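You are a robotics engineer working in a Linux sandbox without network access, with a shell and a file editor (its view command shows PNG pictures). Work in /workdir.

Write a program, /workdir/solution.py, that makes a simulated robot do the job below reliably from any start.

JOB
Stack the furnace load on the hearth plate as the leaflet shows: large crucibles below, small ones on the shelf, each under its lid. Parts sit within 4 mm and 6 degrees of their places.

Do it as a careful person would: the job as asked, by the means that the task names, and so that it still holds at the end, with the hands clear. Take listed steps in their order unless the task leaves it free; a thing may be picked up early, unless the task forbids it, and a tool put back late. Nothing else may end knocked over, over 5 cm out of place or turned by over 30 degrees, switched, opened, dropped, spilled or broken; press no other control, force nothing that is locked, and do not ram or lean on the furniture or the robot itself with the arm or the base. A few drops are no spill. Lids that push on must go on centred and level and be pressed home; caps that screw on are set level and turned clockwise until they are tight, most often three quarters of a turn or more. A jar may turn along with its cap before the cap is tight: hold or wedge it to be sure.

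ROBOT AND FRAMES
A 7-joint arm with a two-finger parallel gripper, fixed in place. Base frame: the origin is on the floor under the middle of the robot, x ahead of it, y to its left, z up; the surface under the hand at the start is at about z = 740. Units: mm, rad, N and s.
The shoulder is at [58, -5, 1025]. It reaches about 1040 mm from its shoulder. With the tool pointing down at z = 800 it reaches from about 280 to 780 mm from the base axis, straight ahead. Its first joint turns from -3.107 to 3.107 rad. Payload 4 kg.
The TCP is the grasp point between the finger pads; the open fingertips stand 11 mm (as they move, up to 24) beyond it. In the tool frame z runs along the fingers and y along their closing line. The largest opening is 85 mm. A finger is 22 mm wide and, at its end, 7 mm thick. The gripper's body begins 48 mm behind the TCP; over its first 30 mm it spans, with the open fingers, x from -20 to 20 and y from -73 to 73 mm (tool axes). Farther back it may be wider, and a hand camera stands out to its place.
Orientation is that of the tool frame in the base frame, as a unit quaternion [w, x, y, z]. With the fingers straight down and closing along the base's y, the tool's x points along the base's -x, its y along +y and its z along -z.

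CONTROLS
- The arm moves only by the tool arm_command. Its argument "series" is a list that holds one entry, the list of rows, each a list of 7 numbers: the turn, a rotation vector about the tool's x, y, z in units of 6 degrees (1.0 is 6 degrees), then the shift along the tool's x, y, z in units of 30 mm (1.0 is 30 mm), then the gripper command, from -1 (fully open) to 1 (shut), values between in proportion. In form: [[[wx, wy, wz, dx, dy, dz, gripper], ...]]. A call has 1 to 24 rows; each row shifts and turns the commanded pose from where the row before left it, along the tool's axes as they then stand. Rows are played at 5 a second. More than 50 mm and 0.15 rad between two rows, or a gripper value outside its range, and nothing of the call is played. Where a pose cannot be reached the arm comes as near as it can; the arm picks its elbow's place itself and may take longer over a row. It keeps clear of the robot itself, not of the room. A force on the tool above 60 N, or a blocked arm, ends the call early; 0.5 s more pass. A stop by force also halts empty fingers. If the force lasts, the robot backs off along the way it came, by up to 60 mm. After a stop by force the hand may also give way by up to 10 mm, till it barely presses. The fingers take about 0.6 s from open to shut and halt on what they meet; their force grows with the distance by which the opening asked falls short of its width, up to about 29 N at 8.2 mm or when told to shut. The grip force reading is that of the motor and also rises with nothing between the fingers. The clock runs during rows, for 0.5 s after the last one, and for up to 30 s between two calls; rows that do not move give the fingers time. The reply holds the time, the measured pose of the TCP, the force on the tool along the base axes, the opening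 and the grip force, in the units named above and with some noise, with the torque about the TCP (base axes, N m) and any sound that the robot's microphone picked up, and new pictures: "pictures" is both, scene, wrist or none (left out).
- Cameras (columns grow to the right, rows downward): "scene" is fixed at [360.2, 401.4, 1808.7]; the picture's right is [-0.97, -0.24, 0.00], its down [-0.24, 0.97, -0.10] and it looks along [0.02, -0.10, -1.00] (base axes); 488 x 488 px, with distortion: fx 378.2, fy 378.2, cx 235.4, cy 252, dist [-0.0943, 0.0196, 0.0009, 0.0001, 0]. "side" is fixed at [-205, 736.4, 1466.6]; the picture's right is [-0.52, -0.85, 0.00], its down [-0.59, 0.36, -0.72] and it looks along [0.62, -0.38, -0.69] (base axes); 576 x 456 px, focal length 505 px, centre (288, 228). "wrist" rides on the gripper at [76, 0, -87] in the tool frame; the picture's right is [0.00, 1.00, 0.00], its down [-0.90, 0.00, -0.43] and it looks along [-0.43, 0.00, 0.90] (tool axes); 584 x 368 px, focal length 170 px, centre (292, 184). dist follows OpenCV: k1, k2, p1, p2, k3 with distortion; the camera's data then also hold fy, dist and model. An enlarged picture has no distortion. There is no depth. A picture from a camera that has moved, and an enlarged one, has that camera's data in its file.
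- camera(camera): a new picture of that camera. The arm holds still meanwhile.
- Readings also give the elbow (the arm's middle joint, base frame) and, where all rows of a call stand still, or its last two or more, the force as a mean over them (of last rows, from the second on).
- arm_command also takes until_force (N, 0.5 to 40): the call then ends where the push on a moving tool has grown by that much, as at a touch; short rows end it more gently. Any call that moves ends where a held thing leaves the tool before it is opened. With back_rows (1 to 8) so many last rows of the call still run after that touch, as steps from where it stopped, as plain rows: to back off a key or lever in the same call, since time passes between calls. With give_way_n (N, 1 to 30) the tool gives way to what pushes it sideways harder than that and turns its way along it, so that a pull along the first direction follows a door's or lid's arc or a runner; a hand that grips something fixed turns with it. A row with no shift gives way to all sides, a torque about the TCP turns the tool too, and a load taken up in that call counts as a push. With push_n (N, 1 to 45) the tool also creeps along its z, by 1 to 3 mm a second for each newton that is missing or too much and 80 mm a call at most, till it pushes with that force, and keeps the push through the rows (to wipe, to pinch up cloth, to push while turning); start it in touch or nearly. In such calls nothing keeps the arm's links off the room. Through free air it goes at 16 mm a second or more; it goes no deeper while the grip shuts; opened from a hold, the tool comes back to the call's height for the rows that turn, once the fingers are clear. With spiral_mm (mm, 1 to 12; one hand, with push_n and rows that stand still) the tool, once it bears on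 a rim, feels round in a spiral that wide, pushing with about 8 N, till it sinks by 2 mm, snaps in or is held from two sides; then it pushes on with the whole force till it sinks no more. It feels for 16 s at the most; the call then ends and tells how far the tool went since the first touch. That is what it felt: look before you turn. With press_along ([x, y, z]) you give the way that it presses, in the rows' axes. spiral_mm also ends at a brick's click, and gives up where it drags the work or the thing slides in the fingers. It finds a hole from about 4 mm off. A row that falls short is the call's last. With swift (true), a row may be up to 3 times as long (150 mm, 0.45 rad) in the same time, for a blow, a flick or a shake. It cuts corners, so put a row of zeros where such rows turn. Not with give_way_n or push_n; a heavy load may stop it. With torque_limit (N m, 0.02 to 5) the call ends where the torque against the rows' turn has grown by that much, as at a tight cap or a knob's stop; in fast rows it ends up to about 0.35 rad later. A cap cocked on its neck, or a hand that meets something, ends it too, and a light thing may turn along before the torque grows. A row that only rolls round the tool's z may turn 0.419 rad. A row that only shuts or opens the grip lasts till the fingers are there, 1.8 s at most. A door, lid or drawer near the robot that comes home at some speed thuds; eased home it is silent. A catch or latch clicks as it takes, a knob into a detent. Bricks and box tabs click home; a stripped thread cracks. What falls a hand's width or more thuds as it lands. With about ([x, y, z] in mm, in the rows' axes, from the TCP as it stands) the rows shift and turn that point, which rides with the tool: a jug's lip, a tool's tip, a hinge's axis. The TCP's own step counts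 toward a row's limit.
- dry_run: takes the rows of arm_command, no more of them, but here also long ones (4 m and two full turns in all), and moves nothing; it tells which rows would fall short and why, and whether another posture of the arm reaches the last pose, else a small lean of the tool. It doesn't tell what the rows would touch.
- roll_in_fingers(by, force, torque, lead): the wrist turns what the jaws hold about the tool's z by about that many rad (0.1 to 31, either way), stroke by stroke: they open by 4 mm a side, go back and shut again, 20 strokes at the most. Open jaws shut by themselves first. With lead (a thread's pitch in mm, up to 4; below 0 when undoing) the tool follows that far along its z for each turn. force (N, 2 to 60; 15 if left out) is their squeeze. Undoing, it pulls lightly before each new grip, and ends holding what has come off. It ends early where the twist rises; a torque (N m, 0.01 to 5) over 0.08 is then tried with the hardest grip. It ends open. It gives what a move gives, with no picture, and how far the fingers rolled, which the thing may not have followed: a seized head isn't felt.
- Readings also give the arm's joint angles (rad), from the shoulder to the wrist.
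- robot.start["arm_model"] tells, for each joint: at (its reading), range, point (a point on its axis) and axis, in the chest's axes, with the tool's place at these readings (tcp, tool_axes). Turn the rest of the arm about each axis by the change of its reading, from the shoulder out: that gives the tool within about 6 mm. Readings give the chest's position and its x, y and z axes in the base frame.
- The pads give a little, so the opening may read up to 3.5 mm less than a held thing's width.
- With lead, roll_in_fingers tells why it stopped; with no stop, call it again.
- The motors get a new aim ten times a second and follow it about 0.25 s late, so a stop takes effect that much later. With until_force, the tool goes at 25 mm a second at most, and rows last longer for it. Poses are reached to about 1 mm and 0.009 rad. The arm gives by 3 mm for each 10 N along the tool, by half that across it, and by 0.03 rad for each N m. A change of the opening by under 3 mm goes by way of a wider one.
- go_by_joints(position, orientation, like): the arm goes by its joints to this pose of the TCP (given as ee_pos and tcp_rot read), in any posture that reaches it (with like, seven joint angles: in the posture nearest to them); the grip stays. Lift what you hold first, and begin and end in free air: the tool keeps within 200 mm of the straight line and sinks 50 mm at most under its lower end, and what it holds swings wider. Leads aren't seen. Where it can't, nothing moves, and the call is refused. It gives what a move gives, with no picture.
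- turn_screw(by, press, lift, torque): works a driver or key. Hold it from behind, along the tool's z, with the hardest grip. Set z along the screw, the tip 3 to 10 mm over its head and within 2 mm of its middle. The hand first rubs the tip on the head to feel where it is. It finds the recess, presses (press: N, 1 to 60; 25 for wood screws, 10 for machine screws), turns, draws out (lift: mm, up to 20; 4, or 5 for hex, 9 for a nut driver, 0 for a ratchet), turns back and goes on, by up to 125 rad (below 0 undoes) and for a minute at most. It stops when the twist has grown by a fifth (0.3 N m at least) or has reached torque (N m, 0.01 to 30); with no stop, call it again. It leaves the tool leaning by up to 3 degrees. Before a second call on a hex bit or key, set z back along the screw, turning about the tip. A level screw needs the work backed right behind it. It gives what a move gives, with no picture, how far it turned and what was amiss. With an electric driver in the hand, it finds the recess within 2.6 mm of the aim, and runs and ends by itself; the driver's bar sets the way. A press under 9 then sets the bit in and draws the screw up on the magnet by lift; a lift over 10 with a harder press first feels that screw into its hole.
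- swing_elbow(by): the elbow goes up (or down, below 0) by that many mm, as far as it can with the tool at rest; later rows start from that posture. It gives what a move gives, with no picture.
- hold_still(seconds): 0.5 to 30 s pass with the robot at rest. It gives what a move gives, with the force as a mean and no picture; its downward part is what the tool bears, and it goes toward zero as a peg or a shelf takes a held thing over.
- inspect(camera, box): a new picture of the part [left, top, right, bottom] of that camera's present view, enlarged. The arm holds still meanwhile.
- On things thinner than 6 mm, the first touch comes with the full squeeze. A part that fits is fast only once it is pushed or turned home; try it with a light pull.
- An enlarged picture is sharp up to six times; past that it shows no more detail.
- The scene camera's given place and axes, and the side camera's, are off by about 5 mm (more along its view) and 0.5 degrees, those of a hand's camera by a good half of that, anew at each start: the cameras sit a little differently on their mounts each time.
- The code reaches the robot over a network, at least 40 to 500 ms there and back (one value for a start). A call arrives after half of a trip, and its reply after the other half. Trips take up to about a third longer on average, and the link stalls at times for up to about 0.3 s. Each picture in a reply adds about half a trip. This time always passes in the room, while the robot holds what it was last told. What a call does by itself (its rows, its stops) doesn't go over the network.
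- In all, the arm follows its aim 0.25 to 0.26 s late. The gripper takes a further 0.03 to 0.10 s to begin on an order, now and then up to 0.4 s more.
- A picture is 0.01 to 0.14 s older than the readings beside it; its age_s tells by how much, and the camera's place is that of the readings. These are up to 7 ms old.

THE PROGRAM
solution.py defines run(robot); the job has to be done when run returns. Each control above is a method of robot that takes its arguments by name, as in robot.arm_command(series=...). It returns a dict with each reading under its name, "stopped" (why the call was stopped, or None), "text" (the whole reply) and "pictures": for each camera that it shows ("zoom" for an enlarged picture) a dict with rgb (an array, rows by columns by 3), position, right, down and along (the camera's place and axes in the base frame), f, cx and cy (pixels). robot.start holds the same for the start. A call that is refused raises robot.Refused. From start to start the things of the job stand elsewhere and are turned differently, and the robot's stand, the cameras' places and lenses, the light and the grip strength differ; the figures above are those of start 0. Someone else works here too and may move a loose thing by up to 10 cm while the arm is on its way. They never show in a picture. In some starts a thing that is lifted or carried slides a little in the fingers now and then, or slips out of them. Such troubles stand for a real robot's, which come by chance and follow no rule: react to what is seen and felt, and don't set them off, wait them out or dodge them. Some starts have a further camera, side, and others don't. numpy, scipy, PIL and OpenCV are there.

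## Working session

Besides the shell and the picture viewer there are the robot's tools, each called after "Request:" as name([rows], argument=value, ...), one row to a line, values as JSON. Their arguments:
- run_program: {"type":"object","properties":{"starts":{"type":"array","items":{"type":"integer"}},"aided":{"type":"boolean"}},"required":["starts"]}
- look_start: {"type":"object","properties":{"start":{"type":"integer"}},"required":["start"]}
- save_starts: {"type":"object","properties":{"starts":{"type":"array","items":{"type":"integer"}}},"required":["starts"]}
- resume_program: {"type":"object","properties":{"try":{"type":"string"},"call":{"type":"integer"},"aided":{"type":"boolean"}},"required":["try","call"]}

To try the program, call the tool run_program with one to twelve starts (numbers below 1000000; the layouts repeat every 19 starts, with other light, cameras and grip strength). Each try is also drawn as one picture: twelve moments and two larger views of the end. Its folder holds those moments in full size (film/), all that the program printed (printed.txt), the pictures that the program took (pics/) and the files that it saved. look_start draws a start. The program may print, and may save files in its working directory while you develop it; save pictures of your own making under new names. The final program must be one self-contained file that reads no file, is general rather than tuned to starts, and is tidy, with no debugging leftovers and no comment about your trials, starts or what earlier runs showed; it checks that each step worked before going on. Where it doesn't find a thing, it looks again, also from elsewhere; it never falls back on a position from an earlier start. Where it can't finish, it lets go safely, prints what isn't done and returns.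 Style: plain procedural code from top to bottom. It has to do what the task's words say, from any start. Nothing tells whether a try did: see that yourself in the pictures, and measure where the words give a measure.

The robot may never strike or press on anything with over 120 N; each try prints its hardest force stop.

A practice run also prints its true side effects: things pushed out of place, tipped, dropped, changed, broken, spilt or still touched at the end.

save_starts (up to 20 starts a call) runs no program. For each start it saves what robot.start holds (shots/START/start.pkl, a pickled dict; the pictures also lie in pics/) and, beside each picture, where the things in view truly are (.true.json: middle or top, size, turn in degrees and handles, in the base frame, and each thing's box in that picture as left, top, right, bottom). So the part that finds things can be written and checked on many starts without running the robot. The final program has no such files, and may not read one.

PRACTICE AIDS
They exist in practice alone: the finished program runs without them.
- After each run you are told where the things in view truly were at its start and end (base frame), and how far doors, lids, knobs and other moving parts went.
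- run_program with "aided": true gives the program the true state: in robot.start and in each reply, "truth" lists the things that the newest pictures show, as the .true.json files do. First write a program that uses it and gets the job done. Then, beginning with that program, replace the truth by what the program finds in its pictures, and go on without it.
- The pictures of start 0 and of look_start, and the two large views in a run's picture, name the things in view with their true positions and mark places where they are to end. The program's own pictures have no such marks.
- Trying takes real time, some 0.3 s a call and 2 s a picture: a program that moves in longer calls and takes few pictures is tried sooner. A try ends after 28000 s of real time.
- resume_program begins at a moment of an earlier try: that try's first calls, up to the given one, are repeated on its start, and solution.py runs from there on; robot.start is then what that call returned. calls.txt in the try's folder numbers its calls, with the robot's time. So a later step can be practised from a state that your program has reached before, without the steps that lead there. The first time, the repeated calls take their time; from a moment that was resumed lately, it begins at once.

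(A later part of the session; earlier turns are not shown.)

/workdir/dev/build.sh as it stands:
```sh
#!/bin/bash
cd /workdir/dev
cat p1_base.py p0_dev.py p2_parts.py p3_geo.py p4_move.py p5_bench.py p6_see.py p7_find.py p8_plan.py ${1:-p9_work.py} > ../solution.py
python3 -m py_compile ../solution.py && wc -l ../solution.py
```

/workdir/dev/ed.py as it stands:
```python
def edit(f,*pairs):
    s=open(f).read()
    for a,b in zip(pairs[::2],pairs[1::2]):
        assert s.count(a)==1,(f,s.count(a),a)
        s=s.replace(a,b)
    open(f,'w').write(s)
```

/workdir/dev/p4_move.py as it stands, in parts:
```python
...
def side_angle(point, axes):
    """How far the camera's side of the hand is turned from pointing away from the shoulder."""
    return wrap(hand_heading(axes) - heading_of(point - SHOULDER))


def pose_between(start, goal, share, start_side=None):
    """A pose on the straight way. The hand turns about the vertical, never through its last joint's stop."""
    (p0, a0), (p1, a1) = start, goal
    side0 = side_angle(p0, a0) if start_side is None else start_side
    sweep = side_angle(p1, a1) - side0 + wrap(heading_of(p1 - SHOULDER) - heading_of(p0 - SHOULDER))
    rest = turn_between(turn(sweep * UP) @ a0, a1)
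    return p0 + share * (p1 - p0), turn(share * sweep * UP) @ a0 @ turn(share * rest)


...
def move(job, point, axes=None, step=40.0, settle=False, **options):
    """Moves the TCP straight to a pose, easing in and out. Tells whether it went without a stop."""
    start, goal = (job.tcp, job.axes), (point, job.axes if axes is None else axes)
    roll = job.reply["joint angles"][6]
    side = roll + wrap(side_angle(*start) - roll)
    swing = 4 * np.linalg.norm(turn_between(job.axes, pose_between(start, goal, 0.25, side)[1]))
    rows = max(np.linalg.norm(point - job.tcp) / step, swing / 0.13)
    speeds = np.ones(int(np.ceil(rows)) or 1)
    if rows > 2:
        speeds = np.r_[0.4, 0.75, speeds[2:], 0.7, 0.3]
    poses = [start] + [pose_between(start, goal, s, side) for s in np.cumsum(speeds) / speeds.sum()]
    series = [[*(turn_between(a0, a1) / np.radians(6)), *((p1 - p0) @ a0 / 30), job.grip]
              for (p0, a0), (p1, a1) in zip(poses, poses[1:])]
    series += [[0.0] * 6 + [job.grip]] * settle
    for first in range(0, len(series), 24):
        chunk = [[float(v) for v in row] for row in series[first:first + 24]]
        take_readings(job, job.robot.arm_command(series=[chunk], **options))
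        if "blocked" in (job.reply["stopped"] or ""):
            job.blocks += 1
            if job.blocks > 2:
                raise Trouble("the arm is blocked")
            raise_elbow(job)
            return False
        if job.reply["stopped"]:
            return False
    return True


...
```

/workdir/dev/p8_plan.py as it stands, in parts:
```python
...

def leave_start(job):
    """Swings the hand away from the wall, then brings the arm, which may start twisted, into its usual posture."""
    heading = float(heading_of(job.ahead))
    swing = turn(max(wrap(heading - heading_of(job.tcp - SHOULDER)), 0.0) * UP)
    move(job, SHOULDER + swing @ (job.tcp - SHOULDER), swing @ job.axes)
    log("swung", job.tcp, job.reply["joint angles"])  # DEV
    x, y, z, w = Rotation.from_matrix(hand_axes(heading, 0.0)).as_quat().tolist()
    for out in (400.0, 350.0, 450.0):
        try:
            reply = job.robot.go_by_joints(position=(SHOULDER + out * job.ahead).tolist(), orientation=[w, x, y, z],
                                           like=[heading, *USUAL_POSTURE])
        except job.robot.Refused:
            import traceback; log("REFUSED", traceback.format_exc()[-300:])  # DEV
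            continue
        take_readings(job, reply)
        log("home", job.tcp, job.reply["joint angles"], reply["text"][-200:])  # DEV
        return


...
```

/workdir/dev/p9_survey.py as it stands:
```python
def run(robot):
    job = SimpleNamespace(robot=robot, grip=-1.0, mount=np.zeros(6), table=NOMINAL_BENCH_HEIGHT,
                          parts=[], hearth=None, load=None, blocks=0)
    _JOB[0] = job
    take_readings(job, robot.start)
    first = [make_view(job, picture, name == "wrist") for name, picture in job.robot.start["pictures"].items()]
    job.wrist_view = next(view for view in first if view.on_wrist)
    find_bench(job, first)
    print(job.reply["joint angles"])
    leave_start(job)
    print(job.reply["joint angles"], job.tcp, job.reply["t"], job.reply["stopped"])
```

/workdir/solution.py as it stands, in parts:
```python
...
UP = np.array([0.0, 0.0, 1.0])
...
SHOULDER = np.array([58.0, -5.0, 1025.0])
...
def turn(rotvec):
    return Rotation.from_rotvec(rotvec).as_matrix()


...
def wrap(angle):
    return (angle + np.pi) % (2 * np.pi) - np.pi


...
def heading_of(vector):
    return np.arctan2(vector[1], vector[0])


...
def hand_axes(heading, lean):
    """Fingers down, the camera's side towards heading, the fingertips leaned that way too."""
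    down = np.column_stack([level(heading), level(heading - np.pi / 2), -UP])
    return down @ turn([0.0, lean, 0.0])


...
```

Request:
run_program(starts=[3006,3007,3010,205,26,34,68024,900015,5014,105,104,5004])

```text
start 3006: the program ran to its end; ended at 11 s after 2 calls; force stops 0; side effects: none; picture: runs/023_start3006/film.png
truly, at the start (base frame, mm): hearth plate middle [432.0, 520.0, 750.0], turned -47.0 degrees; furnace shelf middle [359.0, 375.0, 754.0], turned -53.0 degrees; shelf prop middle [432.0, 654.0, 782.0], turned -141.0 degrees; shelf prop middle [703.0, 333.0, 782.0], turned -108.0 degrees; shelf prop middle [578.0, 350.0, 782.0], turned -66.0 degrees; large crucible middle [43.0, 611.0, 760.0], turned 80.0 degrees; large crucible lid middle [270.0, 500.0, 750.0], turned 111.0 degrees; large crucible middle [196.0, 611.0, 760.0], turned -67.0 degrees; large crucible lid middle [169.0, 529.0, 750.0], turned -103.0 degrees; large crucible middle [288.0, 626.0, 760.0], turned 49.0 degrees; large crucible lid middle [362.0, 660.0, 750.0], turned 35.0 degrees; large crucible middle [310.0, 725.0, 760.0], turned 62.0 degrees; large crucible lid middle [254.0, 683.0, 750.0], turned 29.0 degrees; small crucible middle [445.0, 238.0, 758.0], turned 2.0 degrees; small crucible lid middle [614.0, 505.0, 750.0], turned -101.0 degrees; small crucible middle [655.0, 455.0, 758.0], turned -142.0 degrees
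truly, at the end (base frame, mm): hearth plate middle [432.0, 520.0, 750.0], turned -47.0 degrees; furnace shelf middle [359.0, 375.0, 754.0], turned -53.0 degrees; shelf prop middle [432.0, 654.0, 782.0], turned -141.0 degrees; shelf prop middle [703.0, 333.0, 782.0], turned -108.0 degrees; shelf prop middle [578.0, 350.0, 782.0], turned -66.0 degrees; large crucible middle [43.0, 611.0, 760.0], turned 80.0 degrees; large crucible lid middle [270.0, 500.0, 750.0], turned 111.0 degrees; large crucible middle [196.0, 611.0, 760.0], turned -67.0 degrees; large crucible lid middle [169.0, 529.0, 750.0], turned -103.0 degrees; large crucible middle [288.0, 626.0, 760.0], turned 49.0 degrees; large crucible lid middle [362.0, 660.0, 750.0], turned 35.0 degrees; large crucible middle [310.0, 725.0, 760.0], turned 62.0 degrees; large crucible lid middle [254.0, 683.0, 750.0], turned 29.0 degrees; small crucible middle [445.0, 238.0, 758.0], turned 2.0 degrees; small crucible lid middle [614.0, 505.0, 750.0], turned -101.0 degrees; small crucible middle [655.0, 455.0, 758.0], turned -142.0 degrees
[-0.365, 0.627, -0.963, 1.386, 0.511, 1.389, 2.545]
[0.761, 0.234, -0.03, 1.658, 0.012, 1.251, -0.003] [ 339.7  279.3 1025.3] 11.1 None

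start 3007: the program ran to its end; ended at 11 s after 2 calls; force stops 0; side effects: none; picture: runs/023_start3007/film.png
truly, at the start (base frame, mm): hearth plate middle [384.0, 429.0, 750.0], turned -49.0 degrees; furnace shelf middle [290.0, 305.0, 754.0], turned -38.0 degrees; shelf prop middle [347.0, 630.0, 782.0], turned 89.0 degrees; shelf prop middle [338.0, 691.0, 782.0], turned -68.0 degrees; shelf prop middle [417.0, 189.0, 782.0], turned 162.0 degrees; large crucible middle [174.0, 388.0, 760.0], turned 120.0 degrees; large crucible lid middle [202.0, 461.0, 750.0], turned 139.0 degrees; large crucible middle [171.0, 530.0, 760.0], turned 31.0 degrees; large crucible lid middle [130.0, 449.0, 750.0], turned 53.0 degrees; large crucible middle [266.0, 506.0, 760.0], turned 45.0 degrees; large crucible lid middle [302.0, 574.0, 750.0], turned -179.0 degrees; large crucible middle [267.0, 634.0, 760.0], turned 40.0 degrees; large crucible lid middle [225.0, 590.0, 750.0], turned 44.0 degrees; small crucible middle [429.0, 90.0, 758.0], turned -91.0 degrees; small crucible lid middle [501.0, 333.0, 750.0], turned -91.0 degrees; small crucible middle [468.0, 259.0, 758.0], turned -14.0 degrees
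truly, at the end (base frame, mm): hearth plate middle [384.0, 429.0, 750.0], turned -49.0 degrees; furnace shelf middle [290.0, 305.0, 754.0], turned -38.0 degrees; shelf prop middle [347.0, 630.0, 782.0], turned 89.0 degrees; shelf prop middle [338.0, 691.0, 782.0], turned -68.0 degrees; shelf prop middle [417.0, 189.0, 782.0], turned 162.0 degrees; large crucible middle [174.0, 388.0, 760.0], turned 120.0 degrees; large crucible lid middle [202.0, 461.0, 750.0], turned 139.0 degrees; large crucible middle [171.0, 530.0, 760.0], turned 31.0 degrees; large crucible lid middle [130.0, 449.0, 750.0], turned 53.0 degrees; large crucible middle [266.0, 506.0, 760.0], turned 45.0 degrees; large crucible lid middle [302.0, 574.0, 750.0], turned -179.0 degrees; large crucible middle [267.0, 634.0, 760.0], turned 40.0 degrees; large crucible lid middle [225.0, 590.0, 750.0], turned 44.0 degrees; small crucible middle [429.0, 90.0, 758.0], turned -91.0 degrees; small crucible lid middle [501.0, 333.0, 750.0], turned -91.0 degrees; small crucible middle [468.0, 259.0, 758.0], turned -14.0 degrees
[2.227, -0.742, 1.513, 1.689, 0.742, 1.52, 2.363]
[0.794, 0.234, 0.019, 1.66, -0.007, 1.251, 0.017] [ 339.3  278.4 1025.2] 10.8 None

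start 3010: the program ran to its end; ended at 11 s after 2 calls; force stops 0; side effects: none; picture: runs/023_start3010/film.png
truly, at the start (base frame, mm): hearth plate middle [460.0, 360.0, 750.0], turned -39.0 degrees; furnace shelf middle [341.0, 263.0, 754.0], turned -46.0 degrees; shelf prop middle [441.0, 547.0, 782.0], turned 23.0 degrees; shelf prop middle [366.0, 519.0, 782.0], turned -111.0 degrees; shelf prop middle [508.0, 469.0, 782.0], turned 6.0 degrees; large crucible middle [169.0, 393.0, 760.0], turned 157.0 degrees; large crucible lid middle [272.0, 407.0, 750.0], turned 98.0 degrees; large crucible middle [195.0, 471.0, 760.0], turned -101.0 degrees; large crucible lid middle [31.0, 491.0, 750.0], turned -46.0 degrees; large crucible middle [314.0, 461.0, 760.0], turned 51.0 degrees; large crucible lid middle [365.0, 687.0, 750.0], turned -159.0 degrees; large crucible middle [394.0, 579.0, 760.0], turned 154.0 degrees; large crucible lid middle [262.0, 536.0, 750.0], turned -21.0 degrees; small crucible middle [624.0, 144.0, 758.0], turned -65.0 degrees; small crucible lid middle [592.0, 185.0, 750.0], turned 22.0 degrees; small crucible middle [600.0, 13.0, 758.0], turned -57.0 degrees
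truly, at the end (base frame, mm): hearth plate middle [460.0, 360.0, 750.0], turned -39.0 degrees; furnace shelf middle [341.0, 263.0, 754.0], turned -46.0 degrees; shelf prop middle [441.0, 547.0, 782.0], turned 23.0 degrees; shelf prop middle [366.0, 519.0, 782.0], turned -111.0 degrees; shelf prop middle [508.0, 469.0, 782.0], turned 6.0 degrees; large crucible middle [169.0, 393.0, 760.0], turned 157.0 degrees; large crucible lid middle [272.0, 407.0, 750.0], turned 98.0 degrees; large crucible middle [195.0, 471.0, 760.0], turned -101.0 degrees; large crucible lid middle [31.0, 491.0, 750.0], turned -46.0 degrees; large crucible middle [314.0, 461.0, 760.0], turned 51.0 degrees; large crucible lid middle [365.0, 687.0, 750.0], turned -159.0 degrees; large crucible middle [394.0, 579.0, 760.0], turned 154.0 degrees; large crucible lid middle [262.0, 536.0, 750.0], turned -21.0 degrees; small crucible middle [624.0, 144.0, 758.0], turned -65.0 degrees; small crucible lid middle [592.0, 185.0, 750.0], turned 22.0 degrees; small crucible middle [600.0, 13.0, 758.0], turned -57.0 degrees
[2.224, -0.812, 1.342, 1.574, 0.798, 1.733, 2.327]
[0.773, 0.234, -0.007, 1.66, 0.005, 1.248, 0.002] [ 340.9  277.4 1025. ] 10.8 None

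start 205: the program ran to its end; ended at 14 s after 2 calls; force stops 0; side effects: none; picture: runs/023_start205/film.png
truly, at the start (base frame, mm): hearth plate middle [461.0, 418.0, 750.0], turned -41.0 degrees; furnace shelf middle [364.0, 293.0, 754.0], turned -51.0 degrees; shelf prop middle [579.0, 255.0, 782.0], turned 98.0 degrees; shelf prop middle [341.0, 597.0, 782.0], turned 31.0 degrees; shelf prop middle [718.0, 278.0, 782.0], turned -89.0 degrees; large crucible middle [238.0, 394.0, 760.0], turned 108.0 degrees; large crucible lid middle [285.0, 458.0, 750.0], turned 50.0 degrees; large crucible middle [269.0, 532.0, 760.0], turned 13.0 degrees; large crucible lid middle [193.0, 460.0, 750.0], turned -53.0 degrees; large crucible middle [330.0, 495.0, 760.0], turned 38.0 degrees; large crucible lid middle [465.0, 574.0, 750.0], turned 38.0 degrees; large crucible middle [105.0, 491.0, 760.0], turned 168.0 degrees; large crucible lid middle [380.0, 545.0, 750.0], turned -56.0 degrees; small crucible middle [614.0, 337.0, 758.0], turned -10.0 degrees; small crucible lid middle [650.0, 68.0, 750.0], turned 11.0 degrees; small crucible middle [677.0, 171.0, 758.0], turned -35.0 degrees
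truly, at the end (base frame, mm): hearth plate middle [461.0, 418.0, 750.0], turned -41.0 degrees; furnace shelf middle [364.0, 293.0, 754.0], turned -51.0 degrees; shelf prop middle [579.0, 255.0, 782.0], turned 98.0 degrees; shelf prop middle [341.0, 597.0, 782.0], turned 31.0 degrees; shelf prop middle [718.0, 278.0, 782.0], turned -89.0 degrees; large crucible middle [238.0, 394.0, 760.0], turned 108.0 degrees; large crucible lid middle [285.0, 458.0, 750.0], turned 50.0 degrees; large crucible middle [269.0, 532.0, 760.0], turned 13.0 degrees; large crucible lid middle [193.0, 460.0, 750.0], turned -53.0 degrees; large crucible middle [330.0, 495.0, 760.0], turned 38.0 degrees; large crucible lid middle [465.0, 574.0, 750.0], turned 38.0 degrees; large crucible middle [105.0, 491.0, 760.0], turned 168.0 degrees; large crucible lid middle [380.0, 545.0, 750.0], turned -56.0 degrees; small crucible middle [614.0, 337.0, 758.0], turned -10.0 degrees; small crucible lid middle [650.0, 68.0, 750.0], turned 11.0 degrees; small crucible middle [677.0, 171.0, 758.0], turned -35.0 degrees
[-2.37, -0.679, -1.351, 1.587, -0.667, 1.695, -2.161]
[0.742, 0.234, -0.042, 1.658, 0.009, 1.25, 0.002] [ 341.   278.1 1025.2] 13.6 None

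start 26: the program ran to its end; ended at 20 s after 3 calls; force stops 0; side effects: none; picture: runs/023_start26/film.png
truly, at the start (base frame, mm): hearth plate middle [555.0, 392.0, 750.0], turned -65.0 degrees; furnace shelf middle [425.0, 266.0, 754.0], turned -53.0 degrees; shelf prop middle [457.0, 601.0, 782.0], turned 54.0 degrees; shelf prop middle [417.0, 507.0, 782.0], turned 12.0 degrees; shelf prop middle [723.0, 326.0, 782.0], turned -177.0 degrees; large crucible middle [319.0, 378.0, 760.0], turned -88.0 degrees; large crucible lid middle [359.0, 450.0, 750.0], turned -64.0 degrees; large crucible middle [231.0, 458.0, 760.0], turned 129.0 degrees; large crucible lid middle [221.0, 381.0, 750.0], turned 54.0 degrees; large crucible middle [332.0, 519.0, 760.0], turned -71.0 degrees; large crucible lid middle [133.0, 469.0, 750.0], turned -130.0 degrees; large crucible middle [363.0, 581.0, 760.0], turned 49.0 degrees; large crucible lid middle [493.0, 547.0, 750.0], turned -50.0 degrees; small crucible middle [473.0, 97.0, 758.0], turned -134.0 degrees; small crucible lid middle [558.0, 129.0, 750.0], turned -115.0 degrees; small crucible middle [642.0, 171.0, 758.0], turned -51.0 degrees
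truly, at the end (base frame, mm): hearth plate middle [555.0, 392.0, 750.0], turned -65.0 degrees; furnace shelf middle [425.0, 266.0, 754.0], turned -53.0 degrees; shelf prop middle [457.0, 601.0, 782.0], turned 54.0 degrees; shelf prop middle [417.0, 507.0, 782.0], turned 12.0 degrees; shelf prop middle [723.0, 326.0, 782.0], turned -177.0 degrees; large crucible middle [319.0, 378.0, 760.0], turned -88.0 degrees; large crucible lid middle [359.0, 450.0, 750.0], turned -64.0 degrees; large crucible middle [231.0, 458.0, 760.0], turned 129.0 degrees; large crucible lid middle [221.0, 381.0, 750.0], turned 54.0 degrees; large crucible middle [332.0, 519.0, 760.0], turned -71.0 degrees; large crucible lid middle [133.0, 469.0, 750.0], turned -130.0 degrees; large crucible middle [363.0, 581.0, 760.0], turned 49.0 degrees; large crucible lid middle [493.0, 547.0, 750.0], turned -50.0 degrees; small crucible middle [473.0, 97.0, 758.0], turned -134.0 degrees; small crucible lid middle [558.0, 129.0, 750.0], turned -115.0 degrees; small crucible middle [642.0, 171.0, 758.0], turned -51.0 degrees
[2.217, -0.874, 1.316, 1.628, 0.85, 1.728, 2.286]
[0.764, 0.232, -0.01, 1.66, 0.003, 1.248, 0.003] [ 342.3  276.4 1025.5] 20.2 None

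start 34: the program ran to its end; ended at 13 s after 2 calls; force stops 0; side effects: none; picture: runs/023_start34/film.png
truly, at the start (base frame, mm): hearth plate middle [461.0, 418.0, 750.0], turned -41.0 degrees; furnace shelf middle [364.0, 293.0, 754.0], turned -51.0 degrees; shelf prop middle [579.0, 255.0, 782.0], turned 98.0 degrees; shelf prop middle [341.0, 597.0, 782.0], turned 31.0 degrees; shelf prop middle [718.0, 278.0, 782.0], turned -89.0 degrees; large crucible middle [238.0, 394.0, 760.0], turned 108.0 degrees; large crucible lid middle [285.0, 458.0, 750.0], turned 50.0 degrees; large crucible middle [269.0, 532.0, 760.0], turned 13.0 degrees; large crucible lid middle [193.0, 460.0, 750.0], turned -53.0 degrees; large crucible middle [330.0, 495.0, 760.0], turned 38.0 degrees; large crucible lid middle [465.0, 574.0, 750.0], turned 38.0 degrees; large crucible middle [105.0, 491.0, 760.0], turned 168.0 degrees; large crucible lid middle [380.0, 545.0, 750.0], turned -56.0 degrees; small crucible middle [614.0, 337.0, 758.0], turned -10.0 degrees; small crucible lid middle [650.0, 68.0, 750.0], turned 11.0 degrees; small crucible middle [677.0, 171.0, 758.0], turned -35.0 degrees
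truly, at the end (base frame, mm): hearth plate middle [461.0, 418.0, 750.0], turned -41.0 degrees; furnace shelf middle [364.0, 293.0, 754.0], turned -51.0 degrees; shelf prop middle [579.0, 255.0, 782.0], turned 98.0 degrees; shelf prop middle [341.0, 597.0, 782.0], turned 31.0 degrees; shelf prop middle [718.0, 278.0, 782.0], turned -89.0 degrees; large crucible middle [238.0, 394.0, 760.0], turned 108.0 degrees; large crucible lid middle [285.0, 458.0, 750.0], turned 50.0 degrees; large crucible middle [269.0, 532.0, 760.0], turned 13.0 degrees; large crucible lid middle [193.0, 460.0, 750.0], turned -53.0 degrees; large crucible middle [330.0, 495.0, 760.0], turned 38.0 degrees; large crucible lid middle [465.0, 574.0, 750.0], turned 38.0 degrees; large crucible middle [105.0, 491.0, 760.0], turned 168.0 degrees; large crucible lid middle [380.0, 545.0, 750.0], turned -56.0 degrees; small crucible middle [614.0, 337.0, 758.0], turned -10.0 degrees; small crucible lid middle [650.0, 68.0, 750.0], turned 11.0 degrees; small crucible middle [677.0, 171.0, 758.0], turned -35.0 degrees
[0.414, 0.513, 0.761, 1.438, -0.356, 1.328, -2.775]
[0.75, 0.232, -0.028, 1.662, 0.007, 1.248, -0.005] [ 341.8  276.6 1024.9] 12.8 None

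start 68024: the program ran to its end; ended at 23 s after 4 calls; force stops 0; side effects: none; picture: runs/023_start68024/film.png
truly, at the start (base frame, mm): hearth plate middle [432.0, 520.0, 750.0], turned -47.0 degrees; furnace shelf middle [359.0, 376.0, 754.0], turned -53.0 degrees; shelf prop middle [432.0, 654.0, 782.0], turned -141.0 degrees; shelf prop middle [703.0, 333.0, 782.0], turned -108.0 degrees; shelf prop middle [577.0, 350.0, 782.0], turned -66.0 degrees; large crucible middle [43.0, 611.0, 760.0], turned 80.0 degrees; large crucible lid middle [270.0, 500.0, 750.0], turned 111.0 degrees; large crucible middle [196.0, 611.0, 760.0], turned -67.0 degrees; large crucible lid middle [169.0, 529.0, 750.0], turned -103.0 degrees; large crucible middle [288.0, 626.0, 760.0], turned 49.0 degrees; large crucible lid middle [361.0, 660.0, 750.0], turned 35.0 degrees; large crucible middle [309.0, 725.0, 760.0], turned 62.0 degrees; large crucible lid middle [254.0, 683.0, 750.0], turned 29.0 degrees; small crucible middle [445.0, 238.0, 758.0], turned 2.0 degrees; small crucible lid middle [614.0, 505.0, 750.0], turned -101.0 degrees; small crucible middle [655.0, 455.0, 758.0], turned -142.0 degrees
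truly, at the end (base frame, mm): hearth plate middle [432.0, 520.0, 750.0], turned -47.0 degrees; furnace shelf middle [359.0, 376.0, 754.0], turned -53.0 degrees; shelf prop middle [432.0, 654.0, 782.0], turned -141.0 degrees; shelf prop middle [703.0, 333.0, 782.0], turned -108.0 degrees; shelf prop middle [577.0, 350.0, 782.0], turned -66.0 degrees; large crucible middle [43.0, 611.0, 760.0], turned 80.0 degrees; large crucible lid middle [270.0, 500.0, 750.0], turned 111.0 degrees; large crucible middle [196.0, 611.0, 760.0], turned -67.0 degrees; large crucible lid middle [169.0, 529.0, 750.0], turned -103.0 degrees; large crucible middle [288.0, 626.0, 760.0], turned 49.0 degrees; large crucible lid middle [361.0, 660.0, 750.0], turned 35.0 degrees; large crucible middle [309.0, 725.0, 760.0], turned 62.0 degrees; large crucible lid middle [254.0, 683.0, 750.0], turned 29.0 degrees; small crucible middle [445.0, 238.0, 758.0], turned 2.0 degrees; small crucible lid middle [614.0, 505.0, 750.0], turned -101.0 degrees; small crucible middle [655.0, 455.0, 758.0], turned -142.0 degrees
[0.934, 0.524, 1.37, 1.738, -0.529, 1.326, -2.595]
[0.778, 0.232, 0.023, 1.663, -0.009, 1.248, 0.016] [ 344.8  273.7 1024.8] 22.9 None

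start 900015: the program ran to its end; ended at 11 s after 2 calls; force stops 0; side effects: none; picture: runs/023_start900015/film.png
truly, at the start (base frame, mm): hearth plate middle [432.0, 520.0, 750.0], turned -47.0 degrees; furnace shelf middle [359.0, 375.0, 754.0], turned -53.0 degrees; shelf prop middle [432.0, 654.0, 782.0], turned -141.0 degrees; shelf prop middle [703.0, 333.0, 782.0], turned -108.0 degrees; shelf prop middle [578.0, 350.0, 782.0], turned -66.0 degrees; large crucible middle [43.0, 611.0, 760.0], turned 80.0 degrees; large crucible lid middle [270.0, 500.0, 750.0], turned 111.0 degrees; large crucible middle [196.0, 611.0, 760.0], turned -67.0 degrees; large crucible lid middle [169.0, 529.0, 750.0], turned -103.0 degrees; large crucible middle [288.0, 626.0, 760.0], turned 49.0 degrees; large crucible lid middle [362.0, 660.0, 750.0], turned 35.0 degrees; large crucible middle [310.0, 725.0, 760.0], turned 62.0 degrees; large crucible lid middle [254.0, 683.0, 750.0], turned 29.0 degrees; small crucible middle [445.0, 238.0, 758.0], turned 2.0 degrees; small crucible lid middle [614.0, 505.0, 750.0], turned -101.0 degrees; small crucible middle [655.0, 455.0, 758.0], turned -142.0 degrees
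truly, at the end (base frame, mm): hearth plate middle [432.0, 520.0, 750.0], turned -47.0 degrees; furnace shelf middle [359.0, 375.0, 754.0], turned -53.0 degrees; shelf prop middle [432.0, 654.0, 782.0], turned -141.0 degrees; shelf prop middle [703.0, 333.0, 782.0], turned -108.0 degrees; shelf prop middle [578.0, 350.0, 782.0], turned -66.0 degrees; large crucible middle [43.0, 611.0, 760.0], turned 80.0 degrees; large crucible lid middle [270.0, 500.0, 750.0], turned 111.0 degrees; large crucible middle [196.0, 611.0, 760.0], turned -67.0 degrees; large crucible lid middle [169.0, 529.0, 750.0], turned -103.0 degrees; large crucible middle [288.0, 626.0, 760.0], turned 49.0 degrees; large crucible lid middle [362.0, 660.0, 750.0], turned 35.0 degrees; large crucible middle [310.0, 725.0, 760.0], turned 62.0 degrees; large crucible lid middle [254.0, 683.0, 750.0], turned 29.0 degrees; small crucible middle [445.0, 238.0, 758.0], turned 2.0 degrees; small crucible lid middle [614.0, 505.0, 750.0], turned -101.0 degrees; small crucible middle [655.0, 455.0, 758.0], turned -142.0 degrees
[-0.808, 0.73, -1.646, 1.517, 0.73, 1.662, 2.358]
[0.744, 0.234, -0.042, 1.658, 0.01, 1.251, -0.003] [ 340.7  277.6 1025.1] 10.7 None

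start 5014: the program ran to its end; ended at 11 s after 2 calls; force stops 0; side effects: none; picture: runs/023_start5014/film.png
truly, at the start (base frame, mm): hearth plate middle [585.0, -7.0, 750.0], turned -85.0 degrees; furnace shelf middle [415.0, 20.0, 754.0], turned -85.0 degrees; shelf prop middle [635.0, 211.0, 782.0], turned -20.0 degrees; shelf prop middle [566.0, -189.0, 782.0], turned -54.0 degrees; shelf prop middle [664.0, -317.0, 782.0], turned -19.0 degrees; large crucible middle [402.0, 169.0, 760.0], turned 3.0 degrees; large crucible lid middle [374.0, 318.0, 750.0], turned -102.0 degrees; large crucible middle [462.0, 244.0, 760.0], turned 16.0 degrees; large crucible lid middle [371.0, 244.0, 750.0], turned 158.0 degrees; large crucible middle [557.0, 145.0, 760.0], turned -66.0 degrees; large crucible lid middle [544.0, 212.0, 750.0], turned -168.0 degrees; large crucible middle [741.0, 276.0, 760.0], turned 35.0 degrees; large crucible lid middle [697.0, 200.0, 750.0], turned -56.0 degrees; small crucible middle [407.0, -225.0, 758.0], turned -75.0 degrees; small crucible lid middle [518.0, -258.0, 750.0], turned -81.0 degrees; small crucible middle [657.0, -263.0, 758.0], turned -114.0 degrees
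truly, at the end (base frame, mm): hearth plate middle [585.0, -7.0, 750.0], turned -85.0 degrees; furnace shelf middle [415.0, 20.0, 754.0], turned -85.0 degrees; shelf prop middle [635.0, 211.0, 782.0], turned -20.0 degrees; shelf prop middle [566.0, -189.0, 782.0], turned -54.0 degrees; shelf prop middle [664.0, -317.0, 782.0], turned -19.0 degrees; large crucible middle [402.0, 169.0, 760.0], turned 3.0 degrees; large crucible lid middle [374.0, 318.0, 750.0], turned -102.0 degrees; large crucible middle [462.0, 244.0, 760.0], turned 16.0 degrees; large crucible lid middle [371.0, 244.0, 750.0], turned 158.0 degrees; large crucible middle [557.0, 145.0, 760.0], turned -66.0 degrees; large crucible lid middle [544.0, 212.0, 750.0], turned -168.0 degrees; large crucible middle [741.0, 276.0, 760.0], turned 35.0 degrees; large crucible lid middle [697.0, 200.0, 750.0], turned -56.0 degrees; small crucible middle [407.0, -225.0, 758.0], turned -75.0 degrees; small crucible lid middle [518.0, -258.0, 750.0], turned -81.0 degrees; small crucible middle [657.0, -263.0, 758.0], turned -114.0 degrees
[-0.319, 0.525, 0.49, 1.321, -0.244, 1.354, -2.335]
[-0.028, 0.239, -0.01, 1.651, 0.0, 1.25, 0.016] [ 458.2   -5.2 1025.3] 11.2 None

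start 105: the program ran to its end; ended at 12 s after 2 calls; force stops 0; side effects: none; picture: runs/023_start105/film.png
truly, at the start (base frame, mm): hearth plate middle [420.0, 392.0, 750.0], turned -47.0 degrees; furnace shelf middle [287.0, 296.0, 754.0], turned -41.0 degrees; shelf prop middle [492.0, 471.0, 782.0], turned 169.0 degrees; shelf prop middle [318.0, 495.0, 782.0], turned 48.0 degrees; shelf prop middle [516.0, 173.0, 782.0], turned 67.0 degrees; large crucible middle [126.0, 405.0, 760.0], turned 145.0 degrees; large crucible lid middle [198.0, 445.0, 750.0], turned 46.0 degrees; large crucible middle [24.0, 512.0, 760.0], turned -52.0 degrees; large crucible lid middle [91.0, 461.0, 750.0], turned -148.0 degrees; large crucible middle [163.0, 488.0, 760.0], turned 136.0 degrees; large crucible lid middle [258.0, 475.0, 750.0], turned 107.0 degrees; large crucible middle [358.0, 600.0, 760.0], turned -30.0 degrees; large crucible lid middle [287.0, 568.0, 750.0], turned 75.0 degrees; small crucible middle [681.0, 243.0, 758.0], turned -39.0 degrees; small crucible lid middle [603.0, 214.0, 750.0], turned -130.0 degrees; small crucible middle [529.0, 425.0, 758.0], turned -34.0 degrees
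truly, at the end (base frame, mm): hearth plate middle [420.0, 392.0, 750.0], turned -47.0 degrees; furnace shelf middle [287.0, 296.0, 754.0], turned -41.0 degrees; shelf prop middle [492.0, 471.0, 782.0], turned 169.0 degrees; shelf prop middle [318.0, 495.0, 782.0], turned 48.0 degrees; shelf prop middle [516.0, 173.0, 782.0], turned 67.0 degrees; large crucible middle [126.0, 405.0, 760.0], turned 145.0 degrees; large crucible lid middle [198.0, 445.0, 750.0], turned 46.0 degrees; large crucible middle [24.0, 512.0, 760.0], turned -52.0 degrees; large crucible lid middle [91.0, 461.0, 750.0], turned -148.0 degrees; large crucible middle [163.0, 488.0, 760.0], turned 136.0 degrees; large crucible lid middle [258.0, 475.0, 750.0], turned 107.0 degrees; large crucible middle [358.0, 600.0, 760.0], turned -30.0 degrees; large crucible lid middle [287.0, 568.0, 750.0], turned 75.0 degrees; small crucible middle [681.0, 243.0, 758.0], turned -39.0 degrees; small crucible lid middle [603.0, 214.0, 750.0], turned -130.0 degrees; small crucible middle [529.0, 425.0, 758.0], turned -34.0 degrees
[-0.499, 0.6, -0.908, 1.379, 0.469, 1.386, 2.735]
[0.737, 0.234, -0.052, 1.66, 0.014, 1.246, -0.005] [ 340.8  278.  1024.9] 11.7 None

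start 104: the program ran to its end; ended at 20 s after 3 calls; force stops 0; side effects: none; picture: runs/023_start104/film.png
truly, at the start (base frame, mm): hearth plate middle [525.0, 378.0, 750.0], turned -46.0 degrees; furnace shelf middle [413.0, 238.0, 754.0], turned -48.0 degrees; shelf prop middle [594.0, 452.0, 782.0], turned 116.0 degrees; shelf prop middle [863.0, 338.0, 782.0], turned 179.0 degrees; shelf prop middle [518.0, 161.0, 782.0], turned -70.0 degrees; large crucible middle [408.0, 459.0, 760.0], turned 139.0 degrees; large crucible lid middle [333.0, 409.0, 750.0], turned 85.0 degrees; large crucible middle [416.0, 621.0, 760.0], turned -170.0 degrees; large crucible lid middle [222.0, 419.0, 750.0], turned -106.0 degrees; large crucible middle [385.0, 517.0, 760.0], turned -126.0 degrees; large crucible lid middle [472.0, 558.0, 750.0], turned 49.0 degrees; large crucible middle [341.0, 555.0, 760.0], turned 58.0 degrees; large crucible lid middle [281.0, 487.0, 750.0], turned 168.0 degrees; small crucible middle [642.0, 233.0, 758.0], turned -173.0 degrees; small crucible lid middle [695.0, 309.0, 750.0], turned -34.0 degrees; small crucible middle [705.0, 238.0, 758.0], turned -47.0 degrees
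truly, at the end (base frame, mm): hearth plate middle [525.0, 378.0, 750.0], turned -46.0 degrees; furnace shelf middle [413.0, 238.0, 754.0], turned -48.0 degrees; shelf prop middle [594.0, 452.0, 782.0], turned 116.0 degrees; shelf prop middle [863.0, 338.0, 782.0], turned 179.0 degrees; shelf prop middle [518.0, 161.0, 782.0], turned -70.0 degrees; large crucible middle [408.0, 459.0, 760.0], turned 139.0 degrees; large crucible lid middle [333.0, 409.0, 750.0], turned 85.0 degrees; large crucible middle [416.0, 621.0, 760.0], turned -170.0 degrees; large crucible lid middle [222.0, 419.0, 750.0], turned -106.0 degrees; large crucible middle [385.0, 517.0, 760.0], turned -126.0 degrees; large crucible lid middle [472.0, 558.0, 750.0], turned 49.0 degrees; large crucible middle [341.0, 555.0, 760.0], turned 58.0 degrees; large crucible lid middle [281.0, 487.0, 750.0], turned 168.0 degrees; small crucible middle [642.0, 233.0, 758.0], turned -173.0 degrees; small crucible lid middle [695.0, 309.0, 750.0], turned -34.0 degrees; small crucible middle [705.0, 238.0, 758.0], turned -47.0 degrees
[2.124, -0.74, 1.456, 1.55, 0.738, 1.662, 2.517]
[0.792, 0.23, 0.031, 1.663, -0.009, 1.246, 0.017] [ 343.   275.7 1025.1] 20.0 None

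start 5004: the program ran to its end; ended at 13 s after 2 calls; force stops 0; side effects: none; picture: runs/023_start5004/film.png
truly, at the start (base frame, mm): hearth plate middle [555.0, 392.0, 750.0], turned -65.0 degrees; furnace shelf middle [425.0, 266.0, 754.0], turned -53.0 degrees; shelf prop middle [458.0, 601.0, 782.0], turned 54.0 degrees; shelf prop middle [417.0, 507.0, 782.0], turned 12.0 degrees; shelf prop middle [723.0, 326.0, 782.0], turned -177.0 degrees; large crucible middle [319.0, 378.0, 760.0], turned -88.0 degrees; large crucible lid middle [359.0, 450.0, 750.0], turned -64.0 degrees; large crucible middle [231.0, 458.0, 760.0], turned 129.0 degrees; large crucible lid middle [221.0, 381.0, 750.0], turned 54.0 degrees; large crucible middle [332.0, 519.0, 760.0], turned -71.0 degrees; large crucible lid middle [133.0, 469.0, 750.0], turned -130.0 degrees; large crucible middle [363.0, 581.0, 760.0], turned 49.0 degrees; large crucible lid middle [493.0, 547.0, 750.0], turned -50.0 degrees; small crucible middle [473.0, 97.0, 758.0], turned -134.0 degrees; small crucible lid middle [558.0, 129.0, 750.0], turned -115.0 degrees; small crucible middle [642.0, 170.0, 758.0], turned -51.0 degrees
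truly, at the end (base frame, mm): hearth plate middle [555.0, 392.0, 750.0], turned -65.0 degrees; furnace shelf middle [425.0, 266.0, 754.0], turned -53.0 degrees; shelf prop middle [458.0, 601.0, 782.0], turned 54.0 degrees; shelf prop middle [417.0, 507.0, 782.0], turned 12.0 degrees; shelf prop middle [723.0, 326.0, 782.0], turned -177.0 degrees; large crucible middle [319.0, 378.0, 760.0], turned -88.0 degrees; large crucible lid middle [359.0, 450.0, 750.0], turned -64.0 degrees; large crucible middle [231.0, 458.0, 760.0], turned 129.0 degrees; large crucible lid middle [221.0, 381.0, 750.0], turned 54.0 degrees; large crucible middle [332.0, 519.0, 760.0], turned -71.0 degrees; large crucible lid middle [133.0, 469.0, 750.0], turned -130.0 degrees; large crucible middle [363.0, 581.0, 760.0], turned 49.0 degrees; large crucible lid middle [493.0, 547.0, 750.0], turned -50.0 degrees; small crucible middle [473.0, 97.0, 758.0], turned -134.0 degrees; small crucible lid middle [558.0, 129.0, 750.0], turned -115.0 degrees; small crucible middle [642.0, 170.0, 758.0], turned -51.0 degrees
[0.288, 0.466, 0.789, 1.381, -0.328, 1.428, -2.648]
[0.754, 0.234, -0.03, 1.658, 0.007, 1.25, 0.0] [ 340.9  278.2 1025.3] 12.7 None
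```

```bash
cd /workdir/runs; for s in 26 68024 104 205 3007 34; do echo == $s; cat 023_start$s/calls.txt; cut -c1-330 023_start$s/log.txt; done
```

```text
== 26
1 5.9 s arm_command
2 10.5 s arm_command
3 20.2 s go_by_joints
[10s c2 p0] REPLY ['width: 85.2', 'joint angles: [3.06, -0.307, 2.131, 1.656, 0.26, 1.323, -3.058]', 'out of reach, approached as far as the arm can: row 19 (row 19: joint 1, 7 at its end (1 is at the shoulder); short by 8.0 mm and 0.122 rad)', "joints allow a turn about the tool's z of: [0.0, -6.283]"]
[10s c2 p0] swung [ 347.9  263.5 1043.8] [3.06, -0.307, 2.131, 1.656, 0.26, 1.323, -3.058]
[20s c3 p0] home [ 342.3  276.4 1025.5] [0.764, 0.232, -0.01, 1.66, 0.003, 1.248, 0.003] rce: 0.0
joint angles: [0.764, 0.232, -0.01, 1.66, 0.003, 1.248, 0.003]
elbow: [133.3, 61.4, 1437.0]
chest position: [0.1, -0.1, 1024.7]
chest axes: [[1.0, 0.0, 0.0], [0.0, 1.0, 0.0], [0.0, 0.0, 1.0]]
== 68024
1 5.7 s arm_command
2 11.1 s arm_command
3 13.3 s arm_command
4 22.9 s go_by_joints
[13s c3 p0] swung [347.1 276.  997.3] [0.665, 0.267, -0.127, 1.714, 0.04, 1.161, 3.056]
[23s c4 p0] home [ 344.8  273.7 1024.8] [0.778, 0.232, 0.023, 1.663, -0.009, 1.248, 0.016] ce: 0.0
joint angles: [0.778, 0.232, 0.023, 1.663, -0.009, 1.248, 0.016]
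elbow: [133.4, 63.1, 1435.8]
chest position: [0.0, 0.1, 1024.8]
chest axes: [[1.0, 0.0, 0.0], [0.0, 1.0, 0.0], [0.0, 0.0, 1.0]]
== 104
1 5.9 s arm_command
2 10.3 s arm_command
3 20.0 s go_by_joints
[10s c2 p0] REPLY ['width: 85.3', 'joint angles: [3.065, -0.323, 2.1, 1.583, 0.279, 1.391, -3.065]', 'out of reach, approached as far as the arm can: row 18 (row 18: joint 1, 7 at its end (1 is at the shoulder); short by 6.0 mm and 0.07 rad)', "joints allow a turn about the tool's z of: [0.0, -6.283]"]
[10s c2 p0] swung [ 353.8  270.  1064.1] [3.065, -0.323, 2.1, 1.583, 0.279, 1.391, -3.065]
[20s c3 p0] home [ 343.   275.7 1025.1] [0.792, 0.23, 0.031, 1.663, -0.009, 1.246, 0.017] ce: 0.2
joint angles: [0.792, 0.23, 0.031, 1.663, -0.009, 1.246, 0.017]
elbow: [129.8, 64.0, 1432.8]
chest position: [-0.1, 0.1, 1024.7]
chest axes: [[1.0, 0.0, 0.0], [0.0, 1.0, 0.0], [0.0, 0.0, 1.0]]
== 205
1 3.5 s arm_command
2 13.6 s go_by_joints
[4s c1 p0] swung [ 318.9  257.3 1072.7] [-1.443, -0.778, -1.23, 1.604, -0.745, 1.78, -2.059]
[14s c2 p0] home [ 341.   278.1 1025.2] [0.742, 0.234, -0.042, 1.658, 0.009, 1.25, 0.002] e: 0.0
joint angles: [0.742, 0.234, -0.042, 1.658, 0.009, 1.25, 0.002]
elbow: [133.6, 58.9, 1435.4]
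chest position: [-0.1, -0.0, 1024.8]
chest axes: [[1.0, 0.0, 0.0], [0.0, 1.0, 0.0], [0.0, 0.0, 1.0]]
== 3007
1 3.1 s arm_command
2 10.8 s go_by_joints
[3s c1 p0] swung [ 341.2  280.6 1018.5] [2.979, -0.712, 1.538, 1.698, 0.717, 1.497, 2.375]
[11s c2 p0] home [ 339.3  278.4 1025.2] [0.794, 0.234, 0.019, 1.66, -0.007, 1.251, 0.017] ce: 0.1
joint angles: [0.794, 0.234, 0.019, 1.66, -0.007, 1.251, 0.017]
elbow: [130.8, 66.8, 1433.4]
chest position: [0.1, -0.0, 1024.9]
chest axes: [[1.0, 0.0, 0.0], [0.0, 1.0, 0.0], [0.0, 0.0, 1.0]]
== 34
1 3.5 s arm_command
2 12.8 s go_by_joints
[4s c1 p0] swung [ 402.9  336.9 1002. ] [1.079, 0.461, 0.478, 1.445, -0.216, 1.286, -2.899]
[13s c2 p0] home [ 341.8  276.6 1024.9] [0.75, 0.232, -0.028, 1.662, 0.007, 1.248, -0.005] ce: 0.2
joint angles: [0.75, 0.232, -0.028, 1.662, 0.007, 1.248, -0.005]
elbow: [135.2, 60.2, 1434.6]
chest position: [0.0, 0.1, 1024.9]
chest axes: [[1.0, 0.0, 0.0], [0.0, 1.0, 0.0], [0.0, 0.0, 1.0]]
```

```bash
cd /workdir/dev; python3 - <<'E'
from ed import edit
edit('p8_plan.py','''    """Swings the hand away from the wall, then brings the arm, which may start twisted, into its usual posture."""
    heading = float(heading_of(job.ahead))
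    swing = turn(max(wrap(heading - heading_of(job.tcp - SHOULDER)), 0.0) * UP)
    move(job, SHOULDER + swing @ (job.tcp - SHOULDER), swing @ job.axes)
''','''    """Takes the hand into the open and there brings the arm, which may be twisted, into its usual posture."""
    heading = float(heading_of(job.ahead))
    move(job, SHOULDER + 400 * job.ahead, hand_axes(heading + np.clip(wound_side(job), -2.9, 2.9), 0.0))
''','def leave_start(job)','def untwist_arm(job)','        leave_start(job)','        untwist_arm(job)')
edit('p4_move.py','''    roll = job.reply["joint angles"][6]
    side = roll + wrap(side_angle(*start) - roll)
''','''    side = wound_side(job)
''','''def pose_between(''','''def wound_side(job):
    """The hand's present side angle, counted the way round that its last joint has turned."""
    roll = job.reply["joint angles"][6]
    return roll + wrap(side_angle(job.tcp, job.axes) - roll)


def pose_between(''')
edit('p9_survey.py','leave_start','untwist_arm')
E
./build.sh p9_survey.py; sed -n '/^def untwist_arm/,/^def survey/p' ../solution.py
```

```text
1146 ../solution.py
def untwist_arm(job):
    """Takes the hand into the open and there brings the arm, which may be twisted, into its usual posture."""
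    heading = float(heading_of(job.ahead))
    move(job, SHOULDER + 400 * job.ahead, hand_axes(heading + np.clip(wound_side(job), -2.9, 2.9), 0.0))
    log("swung", job.tcp, job.reply["joint angles"])  # DEV
    x, y, z, w = Rotation.from_matrix(hand_axes(heading, 0.0)).as_quat().tolist()
    for out in (400.0, 350.0, 450.0):
        try:
            reply = job.robot.go_by_joints(position=(SHOULDER + out * job.ahead).tolist(), orientation=[w, x, y, z],
                                           like=[heading, *USUAL_POSTURE])
        except job.robot.Refused:
            import traceback; log("REFUSED", traceback.format_exc()[-300:])  # DEV
            continue
        take_readings(job, reply)
        log("home", job.tcp, job.reply["joint angles"], reply["text"][-200:])  # DEV
        return


def survey(job):
```

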